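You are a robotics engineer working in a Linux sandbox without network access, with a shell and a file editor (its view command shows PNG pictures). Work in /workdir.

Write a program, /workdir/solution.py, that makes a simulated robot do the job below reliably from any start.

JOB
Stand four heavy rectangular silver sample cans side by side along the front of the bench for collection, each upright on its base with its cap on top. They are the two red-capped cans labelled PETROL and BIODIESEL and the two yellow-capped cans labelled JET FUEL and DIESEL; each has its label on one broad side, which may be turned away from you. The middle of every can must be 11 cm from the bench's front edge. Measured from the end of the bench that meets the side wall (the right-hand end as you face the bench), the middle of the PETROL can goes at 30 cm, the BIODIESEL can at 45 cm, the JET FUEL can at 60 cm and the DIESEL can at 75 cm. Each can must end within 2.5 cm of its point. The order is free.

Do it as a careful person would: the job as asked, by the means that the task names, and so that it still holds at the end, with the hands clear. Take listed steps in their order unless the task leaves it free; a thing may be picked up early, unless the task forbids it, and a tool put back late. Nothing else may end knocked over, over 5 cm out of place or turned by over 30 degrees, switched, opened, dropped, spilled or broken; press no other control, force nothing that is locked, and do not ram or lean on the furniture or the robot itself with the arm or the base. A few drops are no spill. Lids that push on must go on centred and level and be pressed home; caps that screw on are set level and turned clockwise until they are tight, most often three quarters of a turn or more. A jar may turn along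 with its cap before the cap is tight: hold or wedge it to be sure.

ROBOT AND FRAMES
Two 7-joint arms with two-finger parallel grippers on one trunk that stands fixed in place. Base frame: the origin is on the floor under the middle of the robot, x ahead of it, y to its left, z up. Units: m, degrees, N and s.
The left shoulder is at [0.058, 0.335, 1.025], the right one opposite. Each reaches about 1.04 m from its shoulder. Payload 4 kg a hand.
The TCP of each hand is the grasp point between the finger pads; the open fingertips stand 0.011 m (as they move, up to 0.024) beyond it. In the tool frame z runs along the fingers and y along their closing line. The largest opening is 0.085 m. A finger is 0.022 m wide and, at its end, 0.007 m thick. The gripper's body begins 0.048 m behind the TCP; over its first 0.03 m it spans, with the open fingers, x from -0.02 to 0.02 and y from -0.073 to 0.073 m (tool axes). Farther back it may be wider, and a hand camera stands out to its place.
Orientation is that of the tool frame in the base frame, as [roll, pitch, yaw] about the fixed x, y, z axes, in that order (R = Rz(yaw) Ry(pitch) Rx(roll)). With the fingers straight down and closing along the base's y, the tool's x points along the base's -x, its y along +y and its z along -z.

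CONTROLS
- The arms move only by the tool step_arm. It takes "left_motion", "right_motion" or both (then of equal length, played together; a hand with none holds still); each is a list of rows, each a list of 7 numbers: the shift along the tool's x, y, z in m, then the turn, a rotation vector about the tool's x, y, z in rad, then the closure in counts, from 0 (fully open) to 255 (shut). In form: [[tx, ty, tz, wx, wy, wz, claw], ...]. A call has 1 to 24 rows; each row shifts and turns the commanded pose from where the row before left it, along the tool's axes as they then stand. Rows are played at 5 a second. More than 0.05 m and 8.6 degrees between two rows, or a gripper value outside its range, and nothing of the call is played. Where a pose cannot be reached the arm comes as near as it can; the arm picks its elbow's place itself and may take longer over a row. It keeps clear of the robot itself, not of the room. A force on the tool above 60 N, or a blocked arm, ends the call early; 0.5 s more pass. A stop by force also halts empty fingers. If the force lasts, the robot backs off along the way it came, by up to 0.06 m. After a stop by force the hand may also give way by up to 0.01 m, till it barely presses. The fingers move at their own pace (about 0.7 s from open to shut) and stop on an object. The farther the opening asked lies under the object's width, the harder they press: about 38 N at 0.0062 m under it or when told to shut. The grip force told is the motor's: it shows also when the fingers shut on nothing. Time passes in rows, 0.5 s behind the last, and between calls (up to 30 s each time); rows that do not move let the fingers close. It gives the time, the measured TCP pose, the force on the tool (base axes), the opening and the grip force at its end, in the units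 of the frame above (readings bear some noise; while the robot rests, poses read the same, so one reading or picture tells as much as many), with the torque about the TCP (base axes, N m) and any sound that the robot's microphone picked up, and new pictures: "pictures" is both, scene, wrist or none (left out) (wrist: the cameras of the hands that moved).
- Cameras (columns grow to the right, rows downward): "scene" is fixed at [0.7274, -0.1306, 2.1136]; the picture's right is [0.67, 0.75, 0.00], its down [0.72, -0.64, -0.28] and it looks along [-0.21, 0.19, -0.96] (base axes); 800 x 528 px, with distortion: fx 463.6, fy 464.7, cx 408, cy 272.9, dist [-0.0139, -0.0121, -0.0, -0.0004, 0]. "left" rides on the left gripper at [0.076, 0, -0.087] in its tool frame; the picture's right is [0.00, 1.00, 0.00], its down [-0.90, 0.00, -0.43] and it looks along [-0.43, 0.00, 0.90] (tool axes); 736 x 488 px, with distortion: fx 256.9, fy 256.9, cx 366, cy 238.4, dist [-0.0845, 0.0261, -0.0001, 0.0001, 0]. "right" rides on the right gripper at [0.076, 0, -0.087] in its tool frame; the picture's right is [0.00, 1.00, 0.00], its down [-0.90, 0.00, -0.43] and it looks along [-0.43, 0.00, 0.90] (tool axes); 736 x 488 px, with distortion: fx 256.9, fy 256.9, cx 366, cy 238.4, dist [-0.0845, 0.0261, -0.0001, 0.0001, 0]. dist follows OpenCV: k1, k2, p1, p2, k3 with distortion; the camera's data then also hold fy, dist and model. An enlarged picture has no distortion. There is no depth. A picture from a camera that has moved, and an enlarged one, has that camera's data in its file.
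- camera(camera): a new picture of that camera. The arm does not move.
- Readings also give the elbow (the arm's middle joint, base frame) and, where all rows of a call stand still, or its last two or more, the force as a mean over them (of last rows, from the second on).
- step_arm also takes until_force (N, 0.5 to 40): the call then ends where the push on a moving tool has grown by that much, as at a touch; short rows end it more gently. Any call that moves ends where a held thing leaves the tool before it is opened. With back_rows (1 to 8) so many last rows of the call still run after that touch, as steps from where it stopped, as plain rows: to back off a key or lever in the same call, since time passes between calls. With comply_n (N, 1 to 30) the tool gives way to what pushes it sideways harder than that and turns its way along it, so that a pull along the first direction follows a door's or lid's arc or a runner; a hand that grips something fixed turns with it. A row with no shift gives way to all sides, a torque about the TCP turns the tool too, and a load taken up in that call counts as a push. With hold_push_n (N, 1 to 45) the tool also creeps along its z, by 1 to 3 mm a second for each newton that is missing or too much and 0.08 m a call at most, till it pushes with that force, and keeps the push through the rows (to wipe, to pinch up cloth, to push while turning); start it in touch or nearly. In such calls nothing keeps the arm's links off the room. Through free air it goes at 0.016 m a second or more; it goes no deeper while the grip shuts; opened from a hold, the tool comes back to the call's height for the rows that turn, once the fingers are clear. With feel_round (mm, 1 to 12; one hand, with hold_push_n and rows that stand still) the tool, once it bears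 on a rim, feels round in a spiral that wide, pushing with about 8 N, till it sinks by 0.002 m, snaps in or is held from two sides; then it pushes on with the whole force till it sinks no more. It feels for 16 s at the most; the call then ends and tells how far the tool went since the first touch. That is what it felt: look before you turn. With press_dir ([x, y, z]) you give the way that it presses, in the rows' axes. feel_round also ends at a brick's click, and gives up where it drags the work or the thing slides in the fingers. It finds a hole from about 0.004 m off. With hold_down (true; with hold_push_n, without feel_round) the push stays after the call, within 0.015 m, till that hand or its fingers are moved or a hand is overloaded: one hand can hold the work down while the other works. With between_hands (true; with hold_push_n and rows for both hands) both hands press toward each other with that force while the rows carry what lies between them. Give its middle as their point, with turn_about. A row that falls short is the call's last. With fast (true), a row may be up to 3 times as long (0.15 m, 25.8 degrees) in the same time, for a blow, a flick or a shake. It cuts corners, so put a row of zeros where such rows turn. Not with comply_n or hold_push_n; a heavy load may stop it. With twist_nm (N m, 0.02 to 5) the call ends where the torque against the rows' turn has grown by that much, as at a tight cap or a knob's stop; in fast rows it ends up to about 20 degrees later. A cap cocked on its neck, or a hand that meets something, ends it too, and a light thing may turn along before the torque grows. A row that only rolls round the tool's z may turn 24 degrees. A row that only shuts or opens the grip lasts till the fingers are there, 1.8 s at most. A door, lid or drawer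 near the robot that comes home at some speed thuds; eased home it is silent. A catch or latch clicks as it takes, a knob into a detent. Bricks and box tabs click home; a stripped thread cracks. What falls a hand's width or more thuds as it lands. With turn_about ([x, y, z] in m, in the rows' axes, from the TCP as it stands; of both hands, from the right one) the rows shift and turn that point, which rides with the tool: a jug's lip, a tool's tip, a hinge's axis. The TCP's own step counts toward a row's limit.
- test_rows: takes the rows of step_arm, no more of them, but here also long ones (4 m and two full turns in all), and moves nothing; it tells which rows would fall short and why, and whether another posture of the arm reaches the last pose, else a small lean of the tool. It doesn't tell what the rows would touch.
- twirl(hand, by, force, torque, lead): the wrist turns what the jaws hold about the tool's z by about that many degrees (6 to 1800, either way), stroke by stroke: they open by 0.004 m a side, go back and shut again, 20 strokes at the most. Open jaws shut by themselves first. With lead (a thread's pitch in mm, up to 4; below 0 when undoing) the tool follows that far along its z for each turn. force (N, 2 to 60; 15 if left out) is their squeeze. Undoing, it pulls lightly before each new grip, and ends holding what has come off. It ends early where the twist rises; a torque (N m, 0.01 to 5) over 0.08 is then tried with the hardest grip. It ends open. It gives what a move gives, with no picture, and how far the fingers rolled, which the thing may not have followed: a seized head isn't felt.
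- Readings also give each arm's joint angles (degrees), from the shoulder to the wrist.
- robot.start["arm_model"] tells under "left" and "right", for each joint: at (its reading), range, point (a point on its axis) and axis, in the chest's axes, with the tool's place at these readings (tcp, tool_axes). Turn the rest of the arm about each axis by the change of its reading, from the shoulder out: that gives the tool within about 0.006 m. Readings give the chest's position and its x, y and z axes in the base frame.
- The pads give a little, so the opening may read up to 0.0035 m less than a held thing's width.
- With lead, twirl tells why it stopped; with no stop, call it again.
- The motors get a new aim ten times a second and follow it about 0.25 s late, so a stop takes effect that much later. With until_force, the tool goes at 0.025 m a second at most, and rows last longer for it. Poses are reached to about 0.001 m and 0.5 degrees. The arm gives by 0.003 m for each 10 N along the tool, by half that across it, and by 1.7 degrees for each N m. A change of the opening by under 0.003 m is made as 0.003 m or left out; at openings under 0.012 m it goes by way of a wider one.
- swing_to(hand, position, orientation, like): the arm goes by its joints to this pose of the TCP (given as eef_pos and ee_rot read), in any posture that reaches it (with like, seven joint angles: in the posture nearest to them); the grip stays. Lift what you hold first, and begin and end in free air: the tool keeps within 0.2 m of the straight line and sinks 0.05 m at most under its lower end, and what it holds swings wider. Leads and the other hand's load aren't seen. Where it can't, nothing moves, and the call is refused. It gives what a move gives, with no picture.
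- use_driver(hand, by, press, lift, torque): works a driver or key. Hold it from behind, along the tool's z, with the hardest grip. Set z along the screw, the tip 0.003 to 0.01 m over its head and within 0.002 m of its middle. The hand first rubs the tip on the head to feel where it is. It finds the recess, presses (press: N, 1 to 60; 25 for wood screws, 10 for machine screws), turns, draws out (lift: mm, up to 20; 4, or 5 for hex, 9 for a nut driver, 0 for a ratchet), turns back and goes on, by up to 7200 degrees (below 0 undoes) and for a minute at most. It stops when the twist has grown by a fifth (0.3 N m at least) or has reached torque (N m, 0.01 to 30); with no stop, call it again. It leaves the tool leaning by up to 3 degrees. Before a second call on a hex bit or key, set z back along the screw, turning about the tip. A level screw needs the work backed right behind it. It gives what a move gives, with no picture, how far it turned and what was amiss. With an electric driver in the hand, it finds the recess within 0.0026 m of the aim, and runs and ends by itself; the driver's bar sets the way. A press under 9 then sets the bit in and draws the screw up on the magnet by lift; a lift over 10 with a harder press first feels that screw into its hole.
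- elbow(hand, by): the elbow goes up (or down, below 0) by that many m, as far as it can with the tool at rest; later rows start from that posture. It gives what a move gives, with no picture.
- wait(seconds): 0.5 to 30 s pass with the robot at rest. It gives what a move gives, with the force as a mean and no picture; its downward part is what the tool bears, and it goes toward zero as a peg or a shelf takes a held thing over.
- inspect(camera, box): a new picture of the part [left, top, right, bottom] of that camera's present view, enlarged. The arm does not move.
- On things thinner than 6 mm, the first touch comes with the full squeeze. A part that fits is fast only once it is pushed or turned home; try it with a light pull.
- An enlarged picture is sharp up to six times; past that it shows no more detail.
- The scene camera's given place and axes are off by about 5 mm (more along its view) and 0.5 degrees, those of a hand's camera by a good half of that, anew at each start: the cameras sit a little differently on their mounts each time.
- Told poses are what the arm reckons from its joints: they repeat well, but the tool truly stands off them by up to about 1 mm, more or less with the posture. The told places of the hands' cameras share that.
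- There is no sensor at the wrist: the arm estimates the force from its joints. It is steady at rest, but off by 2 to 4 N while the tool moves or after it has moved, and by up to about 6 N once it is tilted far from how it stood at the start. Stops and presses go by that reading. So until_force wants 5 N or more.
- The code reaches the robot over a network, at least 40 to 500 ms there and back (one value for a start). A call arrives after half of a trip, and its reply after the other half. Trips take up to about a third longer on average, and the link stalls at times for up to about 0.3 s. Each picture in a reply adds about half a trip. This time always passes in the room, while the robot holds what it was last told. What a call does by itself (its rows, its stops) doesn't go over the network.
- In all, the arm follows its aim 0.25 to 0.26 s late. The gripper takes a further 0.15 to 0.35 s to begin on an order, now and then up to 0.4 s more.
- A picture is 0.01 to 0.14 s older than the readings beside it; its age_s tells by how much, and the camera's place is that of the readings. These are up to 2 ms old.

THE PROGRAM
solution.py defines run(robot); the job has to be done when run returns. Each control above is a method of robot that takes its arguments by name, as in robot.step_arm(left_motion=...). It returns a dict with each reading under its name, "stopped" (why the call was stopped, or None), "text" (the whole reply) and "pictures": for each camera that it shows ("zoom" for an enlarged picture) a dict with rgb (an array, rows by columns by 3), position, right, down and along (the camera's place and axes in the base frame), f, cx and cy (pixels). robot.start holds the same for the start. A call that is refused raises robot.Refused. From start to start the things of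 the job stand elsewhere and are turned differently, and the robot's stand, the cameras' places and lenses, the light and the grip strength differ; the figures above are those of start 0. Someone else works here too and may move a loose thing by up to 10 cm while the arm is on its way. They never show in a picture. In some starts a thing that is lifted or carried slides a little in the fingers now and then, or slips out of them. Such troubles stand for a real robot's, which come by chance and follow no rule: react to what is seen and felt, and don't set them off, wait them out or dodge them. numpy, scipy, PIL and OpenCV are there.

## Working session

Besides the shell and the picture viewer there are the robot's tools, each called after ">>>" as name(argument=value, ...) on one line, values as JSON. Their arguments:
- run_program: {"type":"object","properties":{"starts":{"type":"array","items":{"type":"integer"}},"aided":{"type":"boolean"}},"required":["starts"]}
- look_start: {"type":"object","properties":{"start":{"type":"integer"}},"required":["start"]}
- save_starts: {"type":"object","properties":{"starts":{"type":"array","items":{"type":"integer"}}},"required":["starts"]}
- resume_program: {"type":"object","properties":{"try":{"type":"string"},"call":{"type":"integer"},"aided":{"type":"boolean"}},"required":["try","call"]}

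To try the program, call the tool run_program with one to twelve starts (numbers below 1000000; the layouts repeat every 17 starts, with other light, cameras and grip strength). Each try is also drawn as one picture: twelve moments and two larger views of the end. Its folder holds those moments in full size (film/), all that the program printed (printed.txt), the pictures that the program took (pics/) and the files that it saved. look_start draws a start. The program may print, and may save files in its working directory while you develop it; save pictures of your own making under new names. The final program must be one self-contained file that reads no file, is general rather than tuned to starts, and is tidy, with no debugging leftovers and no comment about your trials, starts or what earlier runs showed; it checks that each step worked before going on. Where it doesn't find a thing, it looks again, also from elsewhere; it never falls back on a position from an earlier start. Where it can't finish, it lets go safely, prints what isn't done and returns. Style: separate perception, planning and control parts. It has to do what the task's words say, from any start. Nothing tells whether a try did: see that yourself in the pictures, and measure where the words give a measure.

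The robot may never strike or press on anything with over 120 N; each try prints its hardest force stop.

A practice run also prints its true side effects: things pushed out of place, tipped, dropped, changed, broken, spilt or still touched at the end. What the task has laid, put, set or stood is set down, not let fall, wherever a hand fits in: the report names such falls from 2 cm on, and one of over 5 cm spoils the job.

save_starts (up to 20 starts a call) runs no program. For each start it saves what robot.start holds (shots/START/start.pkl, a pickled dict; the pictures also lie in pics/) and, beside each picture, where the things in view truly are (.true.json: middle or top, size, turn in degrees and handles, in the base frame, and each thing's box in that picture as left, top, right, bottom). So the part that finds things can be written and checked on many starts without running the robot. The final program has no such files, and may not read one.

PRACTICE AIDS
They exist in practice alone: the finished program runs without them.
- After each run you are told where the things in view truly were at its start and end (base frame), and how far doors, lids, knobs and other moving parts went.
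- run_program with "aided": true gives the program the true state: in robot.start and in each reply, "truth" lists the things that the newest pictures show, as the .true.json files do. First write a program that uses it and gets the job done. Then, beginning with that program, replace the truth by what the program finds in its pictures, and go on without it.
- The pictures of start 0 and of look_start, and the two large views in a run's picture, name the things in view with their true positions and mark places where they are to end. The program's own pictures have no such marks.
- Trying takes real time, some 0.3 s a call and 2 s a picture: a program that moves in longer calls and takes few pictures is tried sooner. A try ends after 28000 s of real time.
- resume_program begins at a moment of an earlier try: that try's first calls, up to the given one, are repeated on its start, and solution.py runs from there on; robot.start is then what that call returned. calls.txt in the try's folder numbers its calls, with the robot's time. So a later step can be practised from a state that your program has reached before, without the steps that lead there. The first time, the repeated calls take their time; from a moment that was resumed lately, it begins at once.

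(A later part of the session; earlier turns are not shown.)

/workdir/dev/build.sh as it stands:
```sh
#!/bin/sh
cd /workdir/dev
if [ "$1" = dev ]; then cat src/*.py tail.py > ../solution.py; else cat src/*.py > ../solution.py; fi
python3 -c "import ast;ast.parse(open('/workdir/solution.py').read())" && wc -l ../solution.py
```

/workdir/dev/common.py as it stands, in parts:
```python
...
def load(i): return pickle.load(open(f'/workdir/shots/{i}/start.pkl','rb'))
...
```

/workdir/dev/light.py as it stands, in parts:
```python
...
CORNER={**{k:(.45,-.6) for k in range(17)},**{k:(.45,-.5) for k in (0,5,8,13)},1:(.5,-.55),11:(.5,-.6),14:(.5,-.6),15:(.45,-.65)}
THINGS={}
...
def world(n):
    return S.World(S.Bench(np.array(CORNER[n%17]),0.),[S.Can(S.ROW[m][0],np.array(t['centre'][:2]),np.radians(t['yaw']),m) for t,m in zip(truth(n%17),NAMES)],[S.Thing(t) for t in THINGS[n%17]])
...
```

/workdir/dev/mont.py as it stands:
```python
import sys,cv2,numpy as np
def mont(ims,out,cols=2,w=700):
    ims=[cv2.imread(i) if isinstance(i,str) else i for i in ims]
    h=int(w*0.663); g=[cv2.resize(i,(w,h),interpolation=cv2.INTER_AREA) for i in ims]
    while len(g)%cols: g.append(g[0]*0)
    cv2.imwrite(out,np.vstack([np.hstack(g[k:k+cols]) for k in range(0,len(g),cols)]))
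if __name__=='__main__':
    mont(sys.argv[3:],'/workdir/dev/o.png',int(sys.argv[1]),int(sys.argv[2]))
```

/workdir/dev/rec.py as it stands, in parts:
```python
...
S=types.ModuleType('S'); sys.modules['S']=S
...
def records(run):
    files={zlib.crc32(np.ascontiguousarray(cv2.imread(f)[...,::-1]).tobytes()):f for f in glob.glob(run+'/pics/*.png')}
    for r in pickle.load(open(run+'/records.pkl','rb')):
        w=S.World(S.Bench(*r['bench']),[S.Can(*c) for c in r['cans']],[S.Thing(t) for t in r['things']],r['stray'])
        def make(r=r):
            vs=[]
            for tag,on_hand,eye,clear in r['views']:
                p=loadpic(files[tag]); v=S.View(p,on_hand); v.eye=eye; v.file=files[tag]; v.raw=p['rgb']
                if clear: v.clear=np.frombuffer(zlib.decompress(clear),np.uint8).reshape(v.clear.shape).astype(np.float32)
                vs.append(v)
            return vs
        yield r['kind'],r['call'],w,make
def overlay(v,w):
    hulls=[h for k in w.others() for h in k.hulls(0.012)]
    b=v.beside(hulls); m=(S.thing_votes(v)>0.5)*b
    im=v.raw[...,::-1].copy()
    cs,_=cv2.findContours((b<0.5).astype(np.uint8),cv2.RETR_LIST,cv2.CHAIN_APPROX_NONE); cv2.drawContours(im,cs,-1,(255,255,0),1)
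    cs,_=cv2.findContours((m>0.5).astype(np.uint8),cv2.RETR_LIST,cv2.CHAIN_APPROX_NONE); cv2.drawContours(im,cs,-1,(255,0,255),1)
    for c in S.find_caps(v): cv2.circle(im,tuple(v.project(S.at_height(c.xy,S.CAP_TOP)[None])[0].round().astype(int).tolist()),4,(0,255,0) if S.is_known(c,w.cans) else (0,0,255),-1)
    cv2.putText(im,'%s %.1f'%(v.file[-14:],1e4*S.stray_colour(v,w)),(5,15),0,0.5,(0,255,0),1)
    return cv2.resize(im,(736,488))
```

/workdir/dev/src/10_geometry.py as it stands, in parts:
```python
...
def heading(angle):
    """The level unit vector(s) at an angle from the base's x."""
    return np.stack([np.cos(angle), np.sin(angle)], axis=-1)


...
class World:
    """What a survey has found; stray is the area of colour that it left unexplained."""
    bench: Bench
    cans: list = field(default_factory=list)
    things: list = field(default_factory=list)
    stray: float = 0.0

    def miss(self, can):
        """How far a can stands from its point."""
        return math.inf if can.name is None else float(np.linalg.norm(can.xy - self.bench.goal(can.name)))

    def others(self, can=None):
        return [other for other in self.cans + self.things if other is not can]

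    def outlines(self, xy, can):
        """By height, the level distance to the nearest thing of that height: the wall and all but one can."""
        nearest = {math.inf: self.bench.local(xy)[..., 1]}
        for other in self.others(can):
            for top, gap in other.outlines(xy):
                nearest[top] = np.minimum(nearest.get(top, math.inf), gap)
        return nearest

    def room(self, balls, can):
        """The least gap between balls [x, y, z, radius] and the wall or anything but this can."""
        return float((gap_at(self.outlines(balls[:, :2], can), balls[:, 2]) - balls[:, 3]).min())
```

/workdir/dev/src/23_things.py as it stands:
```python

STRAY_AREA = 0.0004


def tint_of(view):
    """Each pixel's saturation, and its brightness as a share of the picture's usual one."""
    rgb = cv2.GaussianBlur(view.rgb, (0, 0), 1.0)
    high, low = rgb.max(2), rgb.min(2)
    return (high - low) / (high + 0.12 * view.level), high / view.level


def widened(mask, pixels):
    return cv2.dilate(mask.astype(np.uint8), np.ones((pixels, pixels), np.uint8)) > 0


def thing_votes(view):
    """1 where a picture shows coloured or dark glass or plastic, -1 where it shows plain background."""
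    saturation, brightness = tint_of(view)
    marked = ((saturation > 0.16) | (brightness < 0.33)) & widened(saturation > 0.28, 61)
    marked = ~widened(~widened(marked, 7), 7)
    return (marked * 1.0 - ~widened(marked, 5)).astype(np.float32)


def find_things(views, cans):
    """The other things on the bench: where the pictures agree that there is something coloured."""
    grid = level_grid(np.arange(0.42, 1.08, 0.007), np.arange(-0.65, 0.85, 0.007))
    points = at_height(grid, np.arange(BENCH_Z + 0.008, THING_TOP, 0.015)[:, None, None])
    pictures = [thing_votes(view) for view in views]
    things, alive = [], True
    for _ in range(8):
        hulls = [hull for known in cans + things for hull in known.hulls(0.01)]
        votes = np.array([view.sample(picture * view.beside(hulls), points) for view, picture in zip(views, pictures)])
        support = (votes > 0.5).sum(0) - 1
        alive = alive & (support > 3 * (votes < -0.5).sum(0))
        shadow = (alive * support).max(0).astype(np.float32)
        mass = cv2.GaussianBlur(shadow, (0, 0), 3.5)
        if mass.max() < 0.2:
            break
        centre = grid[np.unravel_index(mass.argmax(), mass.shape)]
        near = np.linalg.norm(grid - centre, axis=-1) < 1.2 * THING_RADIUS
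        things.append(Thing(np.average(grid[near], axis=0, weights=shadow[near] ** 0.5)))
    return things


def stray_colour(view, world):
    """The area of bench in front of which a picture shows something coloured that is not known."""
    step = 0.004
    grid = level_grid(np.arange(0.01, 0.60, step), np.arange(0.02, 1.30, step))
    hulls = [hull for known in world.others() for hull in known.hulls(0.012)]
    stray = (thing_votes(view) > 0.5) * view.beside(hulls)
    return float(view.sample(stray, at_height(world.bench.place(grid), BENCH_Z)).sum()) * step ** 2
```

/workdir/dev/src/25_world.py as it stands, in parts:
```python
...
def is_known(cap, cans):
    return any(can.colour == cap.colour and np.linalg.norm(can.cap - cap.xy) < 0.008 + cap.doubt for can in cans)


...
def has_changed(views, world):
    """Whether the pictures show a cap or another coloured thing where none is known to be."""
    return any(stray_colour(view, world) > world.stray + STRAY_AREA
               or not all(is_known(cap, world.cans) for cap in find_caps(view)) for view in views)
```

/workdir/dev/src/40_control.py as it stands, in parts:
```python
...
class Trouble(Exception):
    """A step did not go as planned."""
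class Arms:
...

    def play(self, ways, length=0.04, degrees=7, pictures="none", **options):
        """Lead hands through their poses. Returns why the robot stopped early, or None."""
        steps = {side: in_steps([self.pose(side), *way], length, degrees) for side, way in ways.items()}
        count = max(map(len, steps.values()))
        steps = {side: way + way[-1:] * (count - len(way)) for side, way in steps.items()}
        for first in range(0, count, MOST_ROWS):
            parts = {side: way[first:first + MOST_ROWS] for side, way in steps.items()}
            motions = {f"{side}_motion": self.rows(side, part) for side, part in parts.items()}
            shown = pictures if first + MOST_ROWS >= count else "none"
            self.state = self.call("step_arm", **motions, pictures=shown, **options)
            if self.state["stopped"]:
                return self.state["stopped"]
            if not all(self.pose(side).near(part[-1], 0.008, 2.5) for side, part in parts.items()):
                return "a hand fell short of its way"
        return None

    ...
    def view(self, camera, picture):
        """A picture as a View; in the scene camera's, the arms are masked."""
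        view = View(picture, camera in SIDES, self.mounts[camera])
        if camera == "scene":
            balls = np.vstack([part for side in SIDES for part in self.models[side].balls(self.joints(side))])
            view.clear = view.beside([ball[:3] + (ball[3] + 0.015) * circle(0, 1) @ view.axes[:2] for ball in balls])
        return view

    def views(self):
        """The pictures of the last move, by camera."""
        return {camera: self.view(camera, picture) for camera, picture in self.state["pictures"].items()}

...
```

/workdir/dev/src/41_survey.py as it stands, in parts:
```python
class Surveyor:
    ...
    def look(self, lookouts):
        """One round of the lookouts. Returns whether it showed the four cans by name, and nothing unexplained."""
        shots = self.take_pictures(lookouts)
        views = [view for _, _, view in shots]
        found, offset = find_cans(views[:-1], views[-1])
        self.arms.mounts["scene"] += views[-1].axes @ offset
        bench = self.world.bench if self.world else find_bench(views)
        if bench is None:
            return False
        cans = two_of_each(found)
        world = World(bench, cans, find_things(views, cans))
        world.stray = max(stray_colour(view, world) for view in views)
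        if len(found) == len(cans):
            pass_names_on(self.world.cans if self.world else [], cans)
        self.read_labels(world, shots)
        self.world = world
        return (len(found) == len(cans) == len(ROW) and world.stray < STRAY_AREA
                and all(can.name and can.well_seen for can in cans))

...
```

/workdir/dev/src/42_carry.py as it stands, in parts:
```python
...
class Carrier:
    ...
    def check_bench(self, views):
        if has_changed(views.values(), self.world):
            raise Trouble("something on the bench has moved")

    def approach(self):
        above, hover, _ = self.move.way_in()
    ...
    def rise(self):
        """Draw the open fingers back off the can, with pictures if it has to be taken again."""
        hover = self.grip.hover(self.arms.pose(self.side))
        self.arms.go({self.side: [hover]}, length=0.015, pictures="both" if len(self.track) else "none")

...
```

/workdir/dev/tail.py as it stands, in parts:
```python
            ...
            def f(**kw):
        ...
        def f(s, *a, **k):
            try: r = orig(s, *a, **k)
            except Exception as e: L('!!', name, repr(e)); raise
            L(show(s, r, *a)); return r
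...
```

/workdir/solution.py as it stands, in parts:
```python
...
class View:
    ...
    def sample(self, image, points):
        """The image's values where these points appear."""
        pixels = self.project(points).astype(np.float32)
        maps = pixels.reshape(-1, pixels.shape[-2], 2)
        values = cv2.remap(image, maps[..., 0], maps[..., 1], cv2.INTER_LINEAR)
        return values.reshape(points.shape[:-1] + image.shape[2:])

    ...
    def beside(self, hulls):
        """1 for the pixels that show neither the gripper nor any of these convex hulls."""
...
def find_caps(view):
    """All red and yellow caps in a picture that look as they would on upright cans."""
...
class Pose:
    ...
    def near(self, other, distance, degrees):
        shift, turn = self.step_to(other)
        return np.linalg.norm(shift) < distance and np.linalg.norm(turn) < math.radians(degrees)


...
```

View /workdir/dev/o.png

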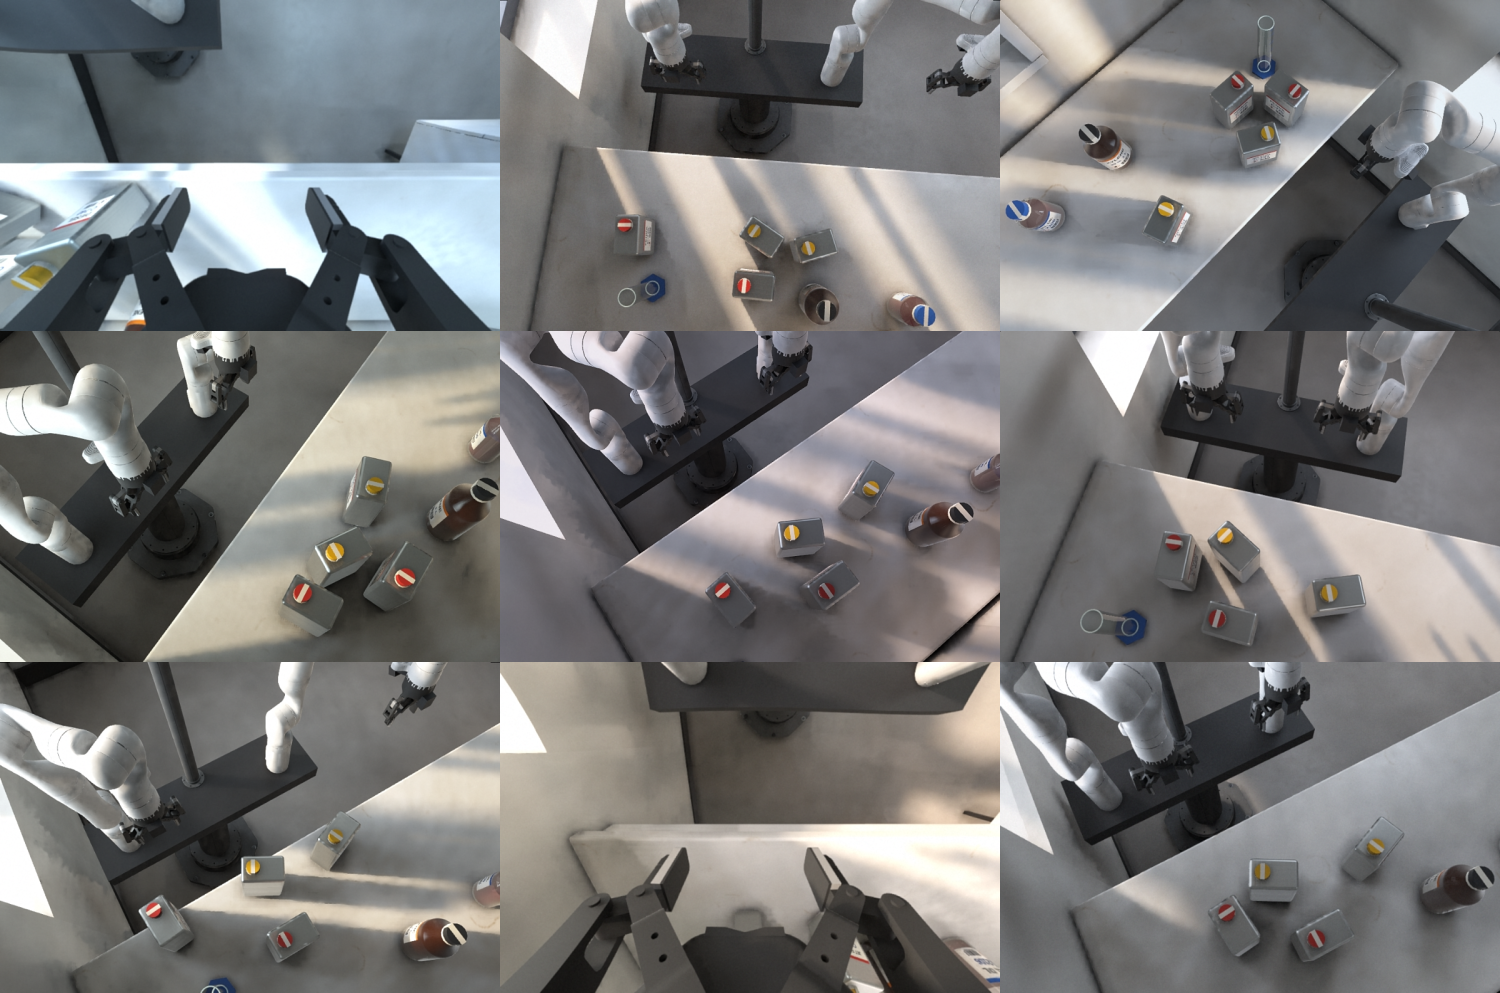

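```bash
cd /workdir/dev; python3 - <<'EOF'
def sub(path, old, new):
    s = open(path).read()
    assert s.count(old) == 1, (path, old, s.count(old))
    open(path, "w").write(s.replace(old, new))

sub("src/23_things.py",
'''def thing_votes(view):
    """1 where a picture shows coloured or dark glass or plastic, -1 where it shows plain background."""
    saturation, brightness = tint_of(view)
    marked = ((saturation > 0.16) | (brightness < 0.33)) & widened(saturation > 0.28, 61)
    marked = ~widened(~widened(marked, 7), 7)
    return (marked * 1.0 - ~widened(marked, 5)).astype(np.float32)
''',
'''def thing_votes(view, known, margin):
    """1 where a picture shows coloured or dark glass or plastic, -1 on plain background, 0 on what is known.

    Sunlight and shade tint the bench too, so a faint tint counts only next to a strong and unexplained one.
    """
    unexplained = view.beside([hull for solid in known for hull in solid.hulls(margin)])
    saturation, brightness = tint_of(view)
    marked = ((saturation > 0.16) | (brightness < 0.33)) & widened(saturation * unexplained > 0.28, 61)
    marked = ~widened(~widened(marked, 7), 7)
    return (marked.astype(np.float32) - ~widened(marked, 5)) * unexplained
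''')
sub("src/23_things.py",
'''    pictures = [thing_votes(view) for view in views]
    things, alive = [], True
    for _ in range(8):
        hulls = [hull for known in cans + things for hull in known.hulls(0.01)]
        votes = np.array([view.sample(picture * view.beside(hulls), points) for view, picture in zip(views, pictures)])
''',
'''    things, alive = [], True
    for _ in range(8):
        votes = np.array([view.sample(thing_votes(view, cans + things, 0.01), points) for view in views])
''')
sub("src/23_things.py",
'''    hulls = [hull for known in world.others() for hull in known.hulls(0.012)]
    stray = (thing_votes(view) > 0.5) * view.beside(hulls)
''',
'''    stray = np.maximum(thing_votes(view, world.others(), 0.012), 0)
''')
sub("src/23_things.py", "STRAY_AREA = 0.0004\n",
'''# The area of unexplained colour that is worth a new look, and the area for which an unexplained cap counts.
STRAY_AREA, STRAY_CAP = 0.0004, 0.002
''')
sub("src/25_world.py",
'''    return any(stray_colour(view, world) > world.stray + STRAY_AREA
               or not all(is_known(cap, world.cans) for cap in find_caps(view)) for view in views)
''',
'''    return any(stray_colour(view, world) + STRAY_CAP * sum(not is_known(cap, world.cans) for cap in find_caps(view))
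               > world.stray + world.leeway for view in views)


def leeway_after(before, world):
    """How much new stray colour to overlook: more after each alarm that the next survey does not bear out."""
    if before is None:
        return STRAY_AREA
    stayed = all(any(np.linalg.norm(old.xy - new.xy) < 0.02 for new in world.others()) for old in before.others())
    return before.leeway * (3 if before.alarmed and stayed else 1)
''')
sub("src/10_geometry.py",
'''    """What a survey has found; stray is the area of colour that it left unexplained."""
''',
'''    """What a survey has found.

    stray is the area of colour that it left unexplained; a later picture with leeway more than that raises an alarm.
    """
''')
sub("src/10_geometry.py",
'''    stray: float = 0.0
''',
'''    stray: float = 0.0
    leeway: float = 0.0
    alarmed: bool = False
''')
sub("src/41_survey.py",
'''        world.stray = max(stray_colour(view, world) for view in views)
''',
'''        world.stray = max(stray_colour(view, world) for view in views)
        world.leeway = leeway_after(self.world, world)
''')
sub("src/42_carry.py",
'''        if has_changed(views.values(), self.world):
            raise Trouble("something on the bench has moved")
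''',
'''        if has_changed(views.values(), self.world):
            self.world.alarmed = True
            raise Trouble("something on the bench seems to have moved")
''')
sub("src/40_control.py",
'''    def play(self, ways, length=0.04, degrees=7, pictures="none", **options):''',
'''    def play(self, ways, length=0.04, degrees=7, within=0.008, pictures="none", **options):''')
sub("src/40_control.py", "near(part[-1], 0.008, 2.5)", "near(part[-1], within, 2.5)")
sub("src/42_carry.py",
'''length=0.015, pictures="both" if len(self.track) else "none")''',
'''length=0.015, within=0.02, pictures="both" if len(self.track) else "none")''')

sub("rec.py", "m=(S.thing_votes(v)>0.5)*b", "m=(S.thing_votes(v,w.others(),0.012)>0.5)*b")
sub("rec.py", "r['stray'])", "r['stray'],S.STRAY_AREA)")
EOF
./build.sh; awk 'length>120' ../solution.py
cat > a3.py <<'EOF'
# false alarms, and how often a thing that had been moved would be noticed
from rec import *
import copy
np.set_printoptions(precision=3,suppress=True,linewidth=200)
hits={0.05:[],0.1:[]}
for run in sys.argv[1:]:
    base=[];sur=[];err=[];cnt=[];first=False;w0=None
    for kind,call,w,make in records(run):
        vs=make()
        if kind=='survey':
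            th=S.find_things(vs,w.cans); cnt.append(len(th)); err.append(max(min(np.linalg.norm(a.xy-b.xy) for b in th) for a in w.things))
            w.things=things=th; stray=max(S.stray_colour(v,w) for v in vs); sur.append(stray*1e4); k=0
        else:
            w.things=things; base.append(max(S.stray_colour(v,w) for v in vs)*1e4-stray*1e4); k+=1
            if k==1 and len(sur)<=2:
                for d in hits:
                    for i in range(len(things)):
                        for a in (.5,2.6,4.7):
                            m=copy.deepcopy(w); m.things[i].xy=m.things[i].xy+d*S.heading(a)
                            hits[d].append(max(S.stray_colour(v,m) for v in vs)>stray+S.STRAY_AREA)
    print(run[8:],'things',sorted(set(cnt)),'shift %.3f'%max(err),'survey stray %.1f'%max(sur),'worst checks',np.sort(base)[-3:].round(1),flush=True)
print({d:round(np.mean(h),2) for d,h in hits.items()})
EOF
python3 a3.py ../runs/020_start835 ../runs/021_start117 ../runs/021_start118
cat > hard.py <<'EOF'
from rec import *
import os
rows={}
for n in sorted(map(int,os.listdir('/workdir/shots'))):
    if n<100: continue
    st=load(n); f={}
    for cam,p in st['pictures'].items():
        rgb=p['rgb'].astype(np.float32); g=rgb.mean(2); hp=g-cv2.GaussianBlur(g,(0,0),1.0)
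        m=np.median(rgb.reshape(-1,3)[g.ravel()>np.percentile(g,35)],axis=0)
        f[cam]=dict(dark=-np.percentile(g,90),blown=(rgb.max(2)>250).mean(),noise=np.median(abs(hp))/np.percentile(g,70),cast=m.max()/m.min(),blur=-np.percentile(abs(hp),99.7)/np.percentile(g,90))
    rows[n]=f
for key in ('dark','blown','noise','cast','blur'):
    for cams in (('scene',),('left','right')):
        o=sorted(rows,key=lambda n:-max(rows[n][c][key] for c in cams))
        val=lambda n:round(float(max(rows[n][c][key] for c in cams)),3)
        print(key,cams[0],[(n,val(n)) for n in o[:3]],'median',val(o[len(o)//2]))
EOF
python3 hard.py
```

```text
1396 ../solution.py
020_start835 things [3] shift 0.003 survey stray 0.0 worst checks [0. 0. 0.]
021_start117 things [3] shift 0.000 survey stray 0.0 worst checks [0. 0. 0.]
021_start118 things [3] shift 0.006 survey stray 0.0 worst checks [0. 0. 0.]
{0.05: np.float64(0.52), 0.1: np.float64(0.87)}
dark scene [(1007, -119.333), (1049, -143.333), (1003, -150.0)] median -190.333
dark left [(1020, -96.667), (1093, -136.0), (1071, -153.0)] median -184.667
blown scene [(1024, 0.067), (1095, 0.059), (1086, 0.056)] median 0.01
blown left [(1009, 0.196), (1006, 0.157), (1064, 0.134)] median 0.01
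noise scene [(1025, 0.011), (1060, 0.01), (1041, 0.009)] median 0.005
noise left [(1034, 0.013), (1020, 0.01), (1055, 0.01)] median 0.006
cast scene [(1063, 1.206), (1060, 1.184), (1057, 1.183)] median 1.04
cast left [(1002, 1.247), (1064, 1.232), (1050, 1.204)] median 1.068
blur scene [(1074, -0.098), (1087, -0.104), (1026, -0.106)] median -0.161
blur left [(1033, -0.05), (1042, -0.052), (1067, -0.061)] median -0.098
```

```bash
cd /workdir/dev; ./build.sh dev
```

```text
1463 ../solution.py
```

>>> run_program(starts=[835,1064,1082,1010,1034,1032,1020,1007,1009,1002,1033,1042], aided=true)

```text
start 835: the program ran to its end; ended at 292 s after 100 calls; force stops 0; side effects: none; picture: runs/030_start835/film.png
truly, at the start (base frame, m): sample can middle [0.694, 0.163, 1.092], turned -70.0 degrees; sample can middle [0.711, -0.288, 1.092], turned -175.0 degrees; sample can middle [0.687, -0.063, 1.092], turned -120.0 degrees; sample can middle [0.826, -0.077, 1.092], turned -92.0 degrees
truly, at the end (base frame, m): sample can middle [0.564, 0.149, 1.092], turned -80.0 degrees; sample can middle [0.561, -0.301, 1.092], turned -175.0 degrees; sample can middle [0.564, -0.001, 1.092], turned -91.0 degrees; sample can middle [0.564, -0.152, 1.092], turned -92.0 degrees
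All four cans stand on their points.

start 1064: the program ran to its end; ended at 253 s after 97 calls; force stops 0; side effects: none; picture: runs/030_start1064/film.png
truly, at the start (base frame, m): sample can middle [0.507, 0.254, 1.092], turned -70.0 degrees; sample can middle [0.499, -0.255, 1.092], turned -175.0 degrees; sample can middle [0.527, -0.032, 1.092], turned -120.0 degrees; sample can middle [0.681, -0.046, 1.092], turned -92.0 degrees; measuring cylinder middle [0.723, -0.271, 1.12], turned -82.0 degrees
truly, at the end (base frame, m): sample can middle [0.562, 0.152, 1.092], turned -90.0 degrees; sample can middle [0.561, -0.299, 1.092], turned -175.0 degrees; sample can middle [0.56, 0.002, 1.092], turned -100.0 degrees; sample can middle [0.561, -0.148, 1.092], turned -91.0 degrees; measuring cylinder middle [0.723, -0.271, 1.12], turned -82.0 degrees
All four cans stand on their points.

start 1082: the program ran to its end; ended at 365 s after 112 calls; force stops 0; side effects: none; picture: runs/030_start1082/film.png
truly, at the start (base frame, m): sample can middle [0.766, 0.23, 1.092], turned -70.0 degrees; sample can middle [0.777, -0.285, 1.092], turned -175.0 degrees; sample can middle [0.753, 0.082, 1.092], turned -120.0 degrees; sample can middle [0.883, 0.07, 1.092], turned -92.0 degrees
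truly, at the end (base frame, m): sample can middle [0.609, 0.149, 1.092], turned -90.0 degrees; sample can middle [0.608, -0.301, 1.092], turned -175.0 degrees; sample can middle [0.609, -0.003, 1.092], turned -90.0 degrees; sample can middle [0.613, -0.152, 1.092], turned -91.0 degrees
DIESEL: the can no longer hangs free in the fingers
All four cans stand on their points.

start 1010: the program ran to its end; ended at 255 s after 98 calls; force stops 0; side effects: none; picture: runs/030_start1010/film.png
truly, at the start (base frame, m): sample can middle [0.593, 0.274, 1.092], turned -70.0 degrees; sample can middle [0.613, -0.206, 1.092], turned -175.0 degrees; sample can middle [0.57, -0.049, 1.092], turned -120.0 degrees; sample can middle [0.718, -0.095, 1.092], turned -92.0 degrees
truly, at the end (base frame, m): sample can middle [0.559, 0.147, 1.092], turned -90.0 degrees; sample can middle [0.559, -0.302, 1.092], turned -175.0 degrees; sample can middle [0.561, -0.002, 1.092], turned -91.0 degrees; sample can middle [0.56, -0.151, 1.092], turned -92.0 degrees
All four cans stand on their points.

start 1034: the program ran to its end; ended at 282 s after 101 calls; force stops 0; side effects: none; picture: runs/030_start1034/film.png
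truly, at the start (base frame, m): sample can middle [0.718, 0.173, 1.092], turned -70.0 degrees; sample can middle [0.744, -0.136, 1.092], turned -175.0 degrees; sample can middle [0.742, -0.008, 1.092], turned -120.0 degrees; sample can middle [0.873, 0.029, 1.092], turned -92.0 degrees
truly, at the end (base frame, m): sample can middle [0.611, 0.148, 1.092], turned -80.0 degrees; sample can middle [0.609, -0.301, 1.092], turned -175.0 degrees; sample can middle [0.612, -0.001, 1.092], turned -90.0 degrees; sample can middle [0.609, -0.151, 1.092], turned -93.0 degrees
All four cans stand on their points.

start 1032: the program ran to its end; ended at 298 s after 101 calls; force stops 0; side effects: none; picture: runs/030_start1032/film.png
truly, at the start (base frame, m): sample can middle [0.529, 0.198, 1.092], turned -70.0 degrees; sample can middle [0.494, -0.3, 1.092], turned -175.0 degrees; sample can middle [0.511, -0.026, 1.092], turned -120.0 degrees; sample can middle [0.685, -0.048, 1.092], turned -92.0 degrees; measuring cylinder middle [0.704, -0.271, 1.12], turned -82.0 degrees
truly, at the end (base frame, m): sample can middle [0.564, 0.147, 1.092], turned 0.0 degrees; sample can middle [0.56, -0.301, 1.092], turned -175.0 degrees; sample can middle [0.559, -0.001, 1.092], turned 180.0 degrees; sample can middle [0.56, -0.15, 1.092], turned -91.0 degrees; measuring cylinder middle [0.704, -0.271, 1.12], turned -82.0 degrees
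All four cans stand on their points.

start 1020: the program ran to its end; ended at 323 s after 129 calls; force stops 0; side effects: none; picture: runs/030_start1020/film.png
truly, at the start (base frame, m): sample can middle [0.706, 0.334, 1.092], turned -70.0 degrees; sample can middle [0.724, -0.231, 1.092], turned -175.0 degrees; sample can middle [0.686, -0.017, 1.092], turned -120.0 degrees; sample can middle [0.819, -0.056, 1.092], turned -92.0 degrees
truly, at the end (base frame, m): sample can middle [0.559, 0.248, 1.092], turned -89.0 degrees; sample can middle [0.561, -0.201, 1.092], turned -175.0 degrees; sample can middle [0.56, 0.103, 1.092], turned -90.0 degrees; sample can middle [0.561, -0.05, 1.092], turned -92.0 degrees
BIODIESEL: the can no longer hangs free in the fingers
DIESEL: the can no longer hangs free in the fingers
DIESEL: the can did not come up
All four cans stand on their points.

start 1007: the program ran to its end; ended at 264 s after 99 calls; force stops 0; side effects: none; picture: runs/030_start1007/film.png
truly, at the start (base frame, m): sample can middle [0.557, 0.322, 1.092], turned -70.0 degrees; sample can middle [0.554, -0.218, 1.092], turned -175.0 degrees; sample can middle [0.577, -0.033, 1.092], turned -120.0 degrees; sample can middle [0.711, -0.052, 1.092], turned -92.0 degrees; measuring cylinder middle [0.703, -0.271, 1.12], turned -82.0 degrees
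truly, at the end (base frame, m): sample can middle [0.561, 0.15, 1.092], turned -90.0 degrees; sample can middle [0.556, -0.296, 1.092], turned -175.0 degrees; sample can middle [0.562, 0.002, 1.092], turned -90.0 degrees; sample can middle [0.561, -0.15, 1.092], turned -91.0 degrees; measuring cylinder middle [0.703, -0.271, 1.12], turned -82.0 degrees
All four cans stand on their points.

start 1009: the program ran to its end; ended at 288 s after 102 calls; force stops 0; side effects: none; picture: runs/030_start1009/film.png
truly, at the start (base frame, m): sample can middle [0.706, 0.144, 1.092], turned -70.0 degrees; sample can middle [0.744, -0.3, 1.092], turned -175.0 degrees; sample can middle [0.714, -0.096, 1.092], turned -120.0 degrees; sample can middle [0.826, -0.088, 1.092], turned -92.0 degrees
truly, at the end (base frame, m): sample can middle [0.56, 0.147, 1.092], turned -80.0 degrees; sample can middle [0.558, -0.301, 1.092], turned -176.0 degrees; sample can middle [0.56, -0.002, 1.092], turned -90.0 degrees; sample can middle [0.567, -0.148, 1.092], turned -92.0 degrees
All four cans stand on their points.

start 1002: the program ran to its end; ended at 397 s after 137 calls; force stops 0; side effects: none; picture: runs/030_start1002/film.png
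truly, at the start (base frame, m): sample can middle [0.759, 0.245, 1.092], turned -70.0 degrees; sample can middle [0.734, -0.17, 1.092], turned -175.0 degrees; sample can middle [0.74, 0.064, 1.092], turned -120.0 degrees; sample can middle [0.88, 0.079, 1.092], turned -92.0 degrees
truly, at the end (base frame, m): sample can middle [0.559, 0.153, 1.092], turned -91.0 degrees; sample can middle [0.559, -0.302, 1.092], turned -175.0 degrees; sample can middle [0.562, -0.001, 1.092], turned -90.0 degrees; sample can middle [0.561, -0.155, 1.092], turned -92.0 degrees
All four cans stand on their points.

start 1033: the program ran to its end; ended at 296 s after 100 calls; force stops 0; side effects: none; picture: runs/030_start1033/film.png
truly, at the start (base frame, m): sample can middle [0.668, 0.245, 1.092], turned -70.0 degrees; sample can middle [0.687, -0.18, 1.092], turned -175.0 degrees; sample can middle [0.69, 0.096, 1.092], turned -120.0 degrees; sample can middle [0.846, 0.101, 1.092], turned -92.0 degrees
truly, at the end (base frame, m): sample can middle [0.56, 0.249, 1.092], turned -90.0 degrees; sample can middle [0.559, -0.201, 1.092], turned -175.0 degrees; sample can middle [0.56, 0.098, 1.092], turned -90.0 degrees; sample can middle [0.56, -0.051, 1.092], turned -92.0 degrees
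All four cans stand on their points.

start 1042: the program ran to its end; ended at 277 s after 100 calls; force stops 0; side effects: none; picture: runs/030_start1042/film.png
truly, at the start (base frame, m): sample can middle [0.7, 0.237, 1.092], turned -70.0 degrees; sample can middle [0.704, -0.139, 1.092], turned -175.0 degrees; sample can middle [0.651, -0.012, 1.092], turned -120.0 degrees; sample can middle [0.814, 0.021, 1.092], turned -92.0 degrees
truly, at the end (base frame, m): sample can middle [0.561, 0.249, 1.092], turned -89.0 degrees; sample can middle [0.562, -0.201, 1.092], turned -175.0 degrees; sample can middle [0.563, 0.098, 1.092], turned -91.0 degrees; sample can middle [0.561, -0.05, 1.092], turned -92.0 degrees
All four cans stand on their points.
```

```bash
cd /workdir/dev; ./build.sh; R=$(ls -d ../runs/*_start1042 | tail -1); P=${R%_start*}; for r in ${P}_start*; do echo "== ${r##*/} looks: $(grep -c LOOK $r/log.txt) incomplete: $(grep -c 'LOOK False' $r/log.txt) moves: $(grep -c MOVE $r/log.txt) zooms: $(grep -c inspect $r/log.txt) maxstray: $(grep STRAY $r/log.txt | grep -oE '[0-9]+\.[0-9]' | sort -n | tail -1) nthings: $(grep things $r/log.txt | awk -F'array' '{print NF-1}' | tr '\n' ' ')"; done
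```

```text
1396 ../solution.py
== 030_start1002 looks: 9 incomplete: 4 moves: 4 zooms: 2 maxstray: 0.0 nthings: 2 3 2 3 2 3 2 3 3 
== 030_start1007 looks: 5 incomplete: 0 moves: 4 zooms: 2 maxstray: 0.0 nthings: 3 3 3 3 3 
== 030_start1009 looks: 5 incomplete: 0 moves: 4 zooms: 2 maxstray: 0.0 nthings: 3 3 3 3 3 
== 030_start1010 looks: 5 incomplete: 0 moves: 4 zooms: 2 maxstray: 0.0 nthings: 3 3 3 3 3 
== 030_start1020 looks: 5 incomplete: 0 moves: 4 zooms: 2 maxstray: 0.0 nthings: 3 3 3 3 3 
== 030_start1032 looks: 5 incomplete: 0 moves: 4 zooms: 2 maxstray: 0.0 nthings: 3 3 3 3 3 
== 030_start1033 looks: 5 incomplete: 0 moves: 4 zooms: 2 maxstray: 0.0 nthings: 3 3 3 3 3 
== 030_start1034 looks: 5 incomplete: 0 moves: 4 zooms: 2 maxstray: 0.0 nthings: 3 3 3 3 3 
== 030_start1042 looks: 5 incomplete: 0 moves: 4 zooms: 2 maxstray: 0.0 nthings: 3 3 3 3 3 
== 030_start1064 looks: 5 incomplete: 0 moves: 4 zooms: 2 maxstray: 0.0 nthings: 3 3 3 3 3 
== 030_start1082 looks: 5 incomplete: 0 moves: 4 zooms: 2 maxstray: 0.0 nthings: 3 3 3 3 3 
== 030_start835 looks: 5 incomplete: 0 moves: 4 zooms: 2 maxstray: 0.0 nthings: 3 3 3 3 3 
```

```bash
cd /workdir/dev; grep -E "LOOK|things" ../runs/030_start1002/log.txt | head -8; cat > a4.py <<'EOF'
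from rec import *
from mont import mont
O=types.ModuleType('O'); sys.modules['O']=O; exec(open('final_v1.py').read(),O.__dict__)
np.set_printoptions(precision=3,suppress=True,linewidth=200)
for kind,call,w,make in records('../runs/030_start1002'):
    if kind=='survey':
        vs=make(); print(call,len(vs),'old',[t.xy for t in O.find_things(vs,w.cans)],'new',[t.xy for t in S.find_things(vs,w.cans)],[round(1e4*S.stray_colour(v,w),1) for v in vs])
        if call<14: mont([overlay(v,w) for v in vs],'o.png',3,520)
        if call>50: break
EOF
python3 a4.py
```

```text
LOOK False bench [ 0.4461 -0.6023] -0.50 stray 80.4
    things [array([ 0.8759, -0.1463]), array([0.8744, 0.5155])]
LOOK True bench [ 0.4461 -0.6023] -0.50 stray 0.0
    things [array([0.8725, 0.5193]), array([ 0.8746, -0.1457]), array([0.8791, 0.2483])]
LOOK False bench [ 0.4461 -0.6023] -0.50 stray 72.8
    things [array([ 0.874 , -0.1525]), array([0.8747, 0.516 ])]
LOOK True bench [ 0.4461 -0.6023] -0.50 stray 0.0
    things [array([ 0.8727, -0.1512]), array([0.8715, 0.5186]), array([0.876 , 0.2475])]
13 7 old [array([ 0.876, -0.146]), array([0.874, 0.516]), array([0.858, 0.255])] new [array([ 0.876, -0.146]), array([0.874, 0.516])] [40.9, 51.9, 24.0, 80.4, 41.1, 0.0, 0.0]
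22 13 old [array([0.872, 0.519]), array([ 0.875, -0.146]), array([0.873, 0.253])] new [array([0.872, 0.519]), array([ 0.875, -0.146]), array([0.879, 0.248])] [0.0, 0.0, 0.0, 0.0, 0.0, 0.0, 0.0, 0.0, 0.0, 0.0, 0.0, 0.0, 0.0]
43 7 old [array([ 0.874, -0.153]), array([0.875, 0.516]), array([0.854, 0.253])] new [array([ 0.874, -0.153]), array([0.875, 0.516])] [36.4, 56.0, 24.3, 72.8, 42.0, 0.0, 0.0]
52 13 old [array([ 0.873, -0.151]), array([0.872, 0.519]), array([0.873, 0.251])] new [array([ 0.873, -0.151]), array([0.872, 0.519]), array([0.876, 0.248])] [0.0, 0.0, 0.0, 0.0, 0.0, 0.0, 0.0, 0.0, 0.0, 0.0, 0.0, 0.0, 0.0]
```

View /workdir/dev/o.png

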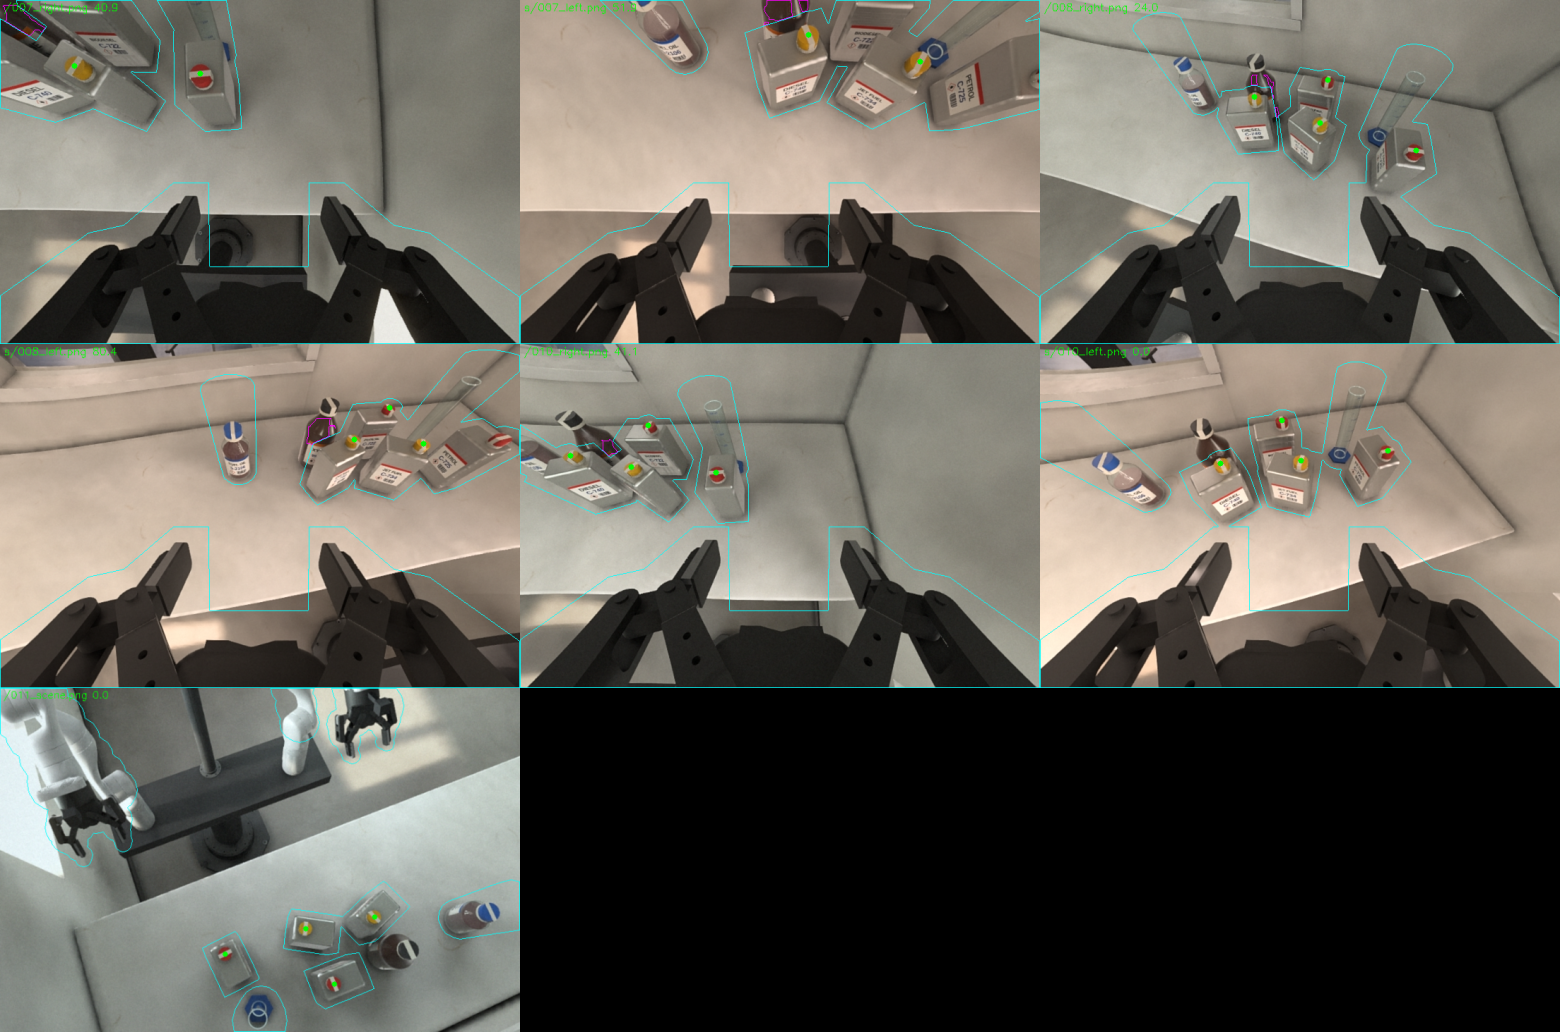

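```bash
cd /workdir/dev; cat > a5.py <<'EOF'
from rec import *
from light import CORNER,THINGS
np.set_printoptions(precision=3,suppress=True,linewidth=200)
W=S.widened
def variant(name):
    def f(view,known,margin):
        un=view.beside([h for k in known for h in k.hulls(margin)])
        if not hasattr(view,'t'): view.t=S.tint_of(view)
        sat,br=view.t; tint,dark=sat>.16,br<.33
        close=lambda m:~W(~W(m,7),7)
        own,anyseed=W(sat*un>.28,61),W(sat>.28,61)
        if name=='old': m=n=close((tint|dark)&anyseed)
        if name=='new': m=n=close((tint|dark)&own)
        if name=='neutral': n=close(tint|dark); m=n&own
        if name=='darkany': n=close(tint|dark); m=close(tint&own|dark&anyseed)
        if name=='darkall': n=close(tint|dark); m=close(tint&own|dark)
        return (m.astype(np.float32)-~W(n,5))*un
    return f
names=['old','new','neutral','darkany','darkall']; out={k:[] for k in names}
for run in sys.argv[2:]:
    n=int(run.split('start')[1]); c=np.array(CORNER[n%17]); cyl=min(THINGS[n%17],key=lambda t:t[1])
    true=[c+[.423,.855],c+[.425,1.118],cyl]
    for kind,call,w,make in records(run):
        if kind!='survey': continue
        vs=make()
        if len(vs)>7: continue
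        for k in names:
            S.thing_votes=variant(k); th=S.find_things(vs,w.cans); w.things=th
            out[k].append((n,call,len(th),*[min([np.linalg.norm(t-x.xy) for x in th]+[1]) for t in true],1e4*max(S.stray_colour(v,w) for v in vs)))
pickle.dump(out,open(sys.argv[1],'wb'))
EOF
R=(../runs/030_start* ../runs/021_start*); python3 a5.py va.pkl ${R[@]:0:7} & python3 a5.py vb.pkl ${R[@]:7}; wait
python3 - <<'EOF'
import pickle,numpy as np
np.set_printoptions(precision=3,suppress=True,linewidth=200)
a,b=pickle.load(open('va.pkl','rb')),pickle.load(open('vb.pkl','rb'))
for k in a:
    r=np.array(a[k]+b[k]); e=r[:,3:6]
    print(k,len(r),'missed',(e>.05).sum(),'extra',(r[:,2]>3).sum(),'mean',np.where(e>.05,0,e).mean(0),'max',np.where(e>.05,0,e).max(0),'stray',np.sort(r[:,6])[-4:])
EOF
```

```text
old 70 missed 0 extra 2 mean [0.011 0.007 0.006] max [0.037 0.013 0.017] stray [19.034 19.827 47.563 49.334]
new 70 missed 4 extra 0 mean [0.009 0.007 0.006] max [0.037 0.013 0.017] stray [72.839 77.57  77.893 80.413]
neutral 70 missed 0 extra 0 mean [0.009 0.006 0.006] max [0.03  0.012 0.017] stray [0. 0. 0. 0.]
darkany 70 missed 0 extra 2 mean [0.009 0.006 0.006] max [0.03  0.012 0.017] stray [0.117 0.135 0.201 0.99 ]
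darkall 70 missed 0 extra 7 mean [0.008 0.006 0.006] max [0.029 0.012 0.017] stray [0.38  0.99  4.448 6.524]
```

```bash
cd /workdir/dev; python3 - <<'EOF'
def sub(path, old, new):
    s = open(path).read()
    assert s.count(old) == 1, (path, old, s.count(old))
    open(path, "w").write(s.replace(old, new))
sub("src/23_things.py",
'''    """1 where a picture shows coloured or dark glass or plastic, -1 on plain background, 0 on what is known.

    Sunlight and shade tint the bench too, so a faint tint counts only next to a strong and unexplained one.
    """
''',
'''    """1 where a picture shows coloured or dark glass or plastic, -1 on plain background, 0 if known or unsure.

    Sunlight and shade tint the bench too, so a faint tint counts only next to a strong and unexplained one.
    """
''')
sub("src/23_things.py",
'''    marked = ((saturation > 0.16) | (brightness < 0.33)) & widened(saturation * unexplained > 0.28, 61)
    marked = ~widened(~widened(marked, 7), 7)
    return (marked.astype(np.float32) - ~widened(marked, 5)) * unexplained
''',
'''    tinted = ~widened(~widened((saturation > 0.16) | (brightness < 0.33), 7), 7)
    sure = tinted & widened(saturation * unexplained > 0.28, 61)
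    return (sure.astype(np.float32) - ~widened(tinted, 5)) * unexplained
''')
EOF
./build.sh; awk 'length>120' ../solution.py
R=(../runs/030_start* ../runs/020_start835); python3 a3.py ${R[@]:0:7} > a.log & python3 a3.py ${R[@]:7}; wait; cat a.log; cat tail_stale.py | head -40
```

```text
1396 ../solution.py
030_start1034 things [3] shift 0.002 survey stray 0.0 worst checks [0. 0. 0.]
030_start1042 things [3] shift 0.004 survey stray 0.0 worst checks [0. 0. 0.]
030_start1064 things [3] shift 0.000 survey stray 0.0 worst checks [0. 0. 0.]
030_start1082 things [3] shift 0.002 survey stray 0.0 worst checks [0. 0. 0.]
030_start835 things [3] shift 0.001 survey stray 0.0 worst checks [0. 0. 0.]
020_start835 things [3] shift 0.002 survey stray 0.0 worst checks [0. 0. 0.]
{0.05: np.float64(0.57), 0.1: np.float64(0.75)}
030_start1002 things [3] shift 0.008 survey stray 0.0 worst checks [0. 0. 0.]
030_start1007 things [3] shift 0.004 survey stray 0.0 worst checks [0. 0. 0.]
030_start1009 things [3] shift 0.005 survey stray 0.0 worst checks [0. 0. 0.]
030_start1010 things [3] shift 0.001 survey stray 0.0 worst checks [0. 0. 0.]
030_start1020 things [3] shift 0.000 survey stray 0.0 worst checks [0. 0. 0.]
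030_start1032 things [3] shift 0.000 survey stray 0.0 worst checks [0. 0. 0.]
030_start1033 things [3] shift 0.013 survey stray 0.0 worst checks [0. 0. 0.]
{0.05: np.float64(0.56), 0.1: np.float64(0.85)}


# ---- development wrapper ----
_run = run
def run(robot):
    import time, traceback, pickle
    np.set_printoptions(precision=4, suppress=True, linewidth=200)
    log = open('log.txt', 'w')
    def L(*a): print(*a, file=log, flush=True)
    class Proxy:
        n = 0
        def __getattr__(s, name):
            v = getattr(robot, name)
            if name in ('start', 'Refused'): return v
            def f(**kw):
                Proxy.n += 1
                if Proxy.n > 500: raise RuntimeError('call budget')
                r = v(**kw)
                sides = [x for x in SIDES if x + '_motion' in kw or kw.get('hand') == x] or ([Proxy.side] if name == 'wait' else [])
                t = ''
                if len(sides) == 1:
                    x = Proxy.side = sides[0]; g = lambda k: r[x + '_' + k]
                    t = '%s rows%d %s %s F%s w%s/%s q%s' % (x[0], len(kw.get(x + '_motion', [])), g('eef_pos'), g('ee_rot'), g('contact_force'), g('grip_width'), g('grip_force'), np.round(g('joint angles')).astype(int).tolist())
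                L(' ', Proxy.n, r.get('clock'), name, t, list(r.get('pictures', {})), (r.get('stopped') or '')[:90], [l for l in r['text'].split('\n') if 'sound' in l.lower() or 'heard' in l.lower()] or '')
                if r.get('truth') and r.get('pictures') and len(sides) == 1:
                    L('      truth', [(np.round(x['centre'], 3).tolist(), round(x['yaw']), x.get('tilt')) for x in r['truth'] if 'can' in x['name']])
                return r
            return f
    def spy(cls, name, show):
        orig = getattr(cls, name)
        def f(s, *a, **k):
            try: r = orig(s, *a, **k)
            except Exception as e: L('!!', name, repr(e)); raise
            L(show(s, r, *a)); return r
        setattr(cls, name, f)
    def W(w): return w and 'bench %s %.2f stray %.1f\n' % (w.bench.corner, np.degrees(w.bench.yaw), w.stray * 1e4) + '\n'.join('    %s %s %s %.0f miss %.3f' % (c.name, c.colour, c.xy, np.degrees(c.yaw), w.miss(c)) for c in w.cans) + '\n    things %s' % [t.xy for t in w.things]
    def M(m):
        if m is None: return 'no move'
        g = m.grip
        return 'MOVE %s %s %s az%.0f>%.0f t%.0f len%.2f tight%.3f gain%.2f end %s' % (m.can.name, m.arm.side, 'body' if g.width > .05 else 'cap(%d)' % round(np.degrees(wrap(g.azimuth - np.pi / 2, np.pi))), np.degrees(wrap(m.track[0, 2] + g.azimuth)), np.degrees(wrap(m.track[-1, 2] + g.azimuth)), np.degrees(g.tilt), m.length, m.tightest, m.gain, m.track[-1])
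```

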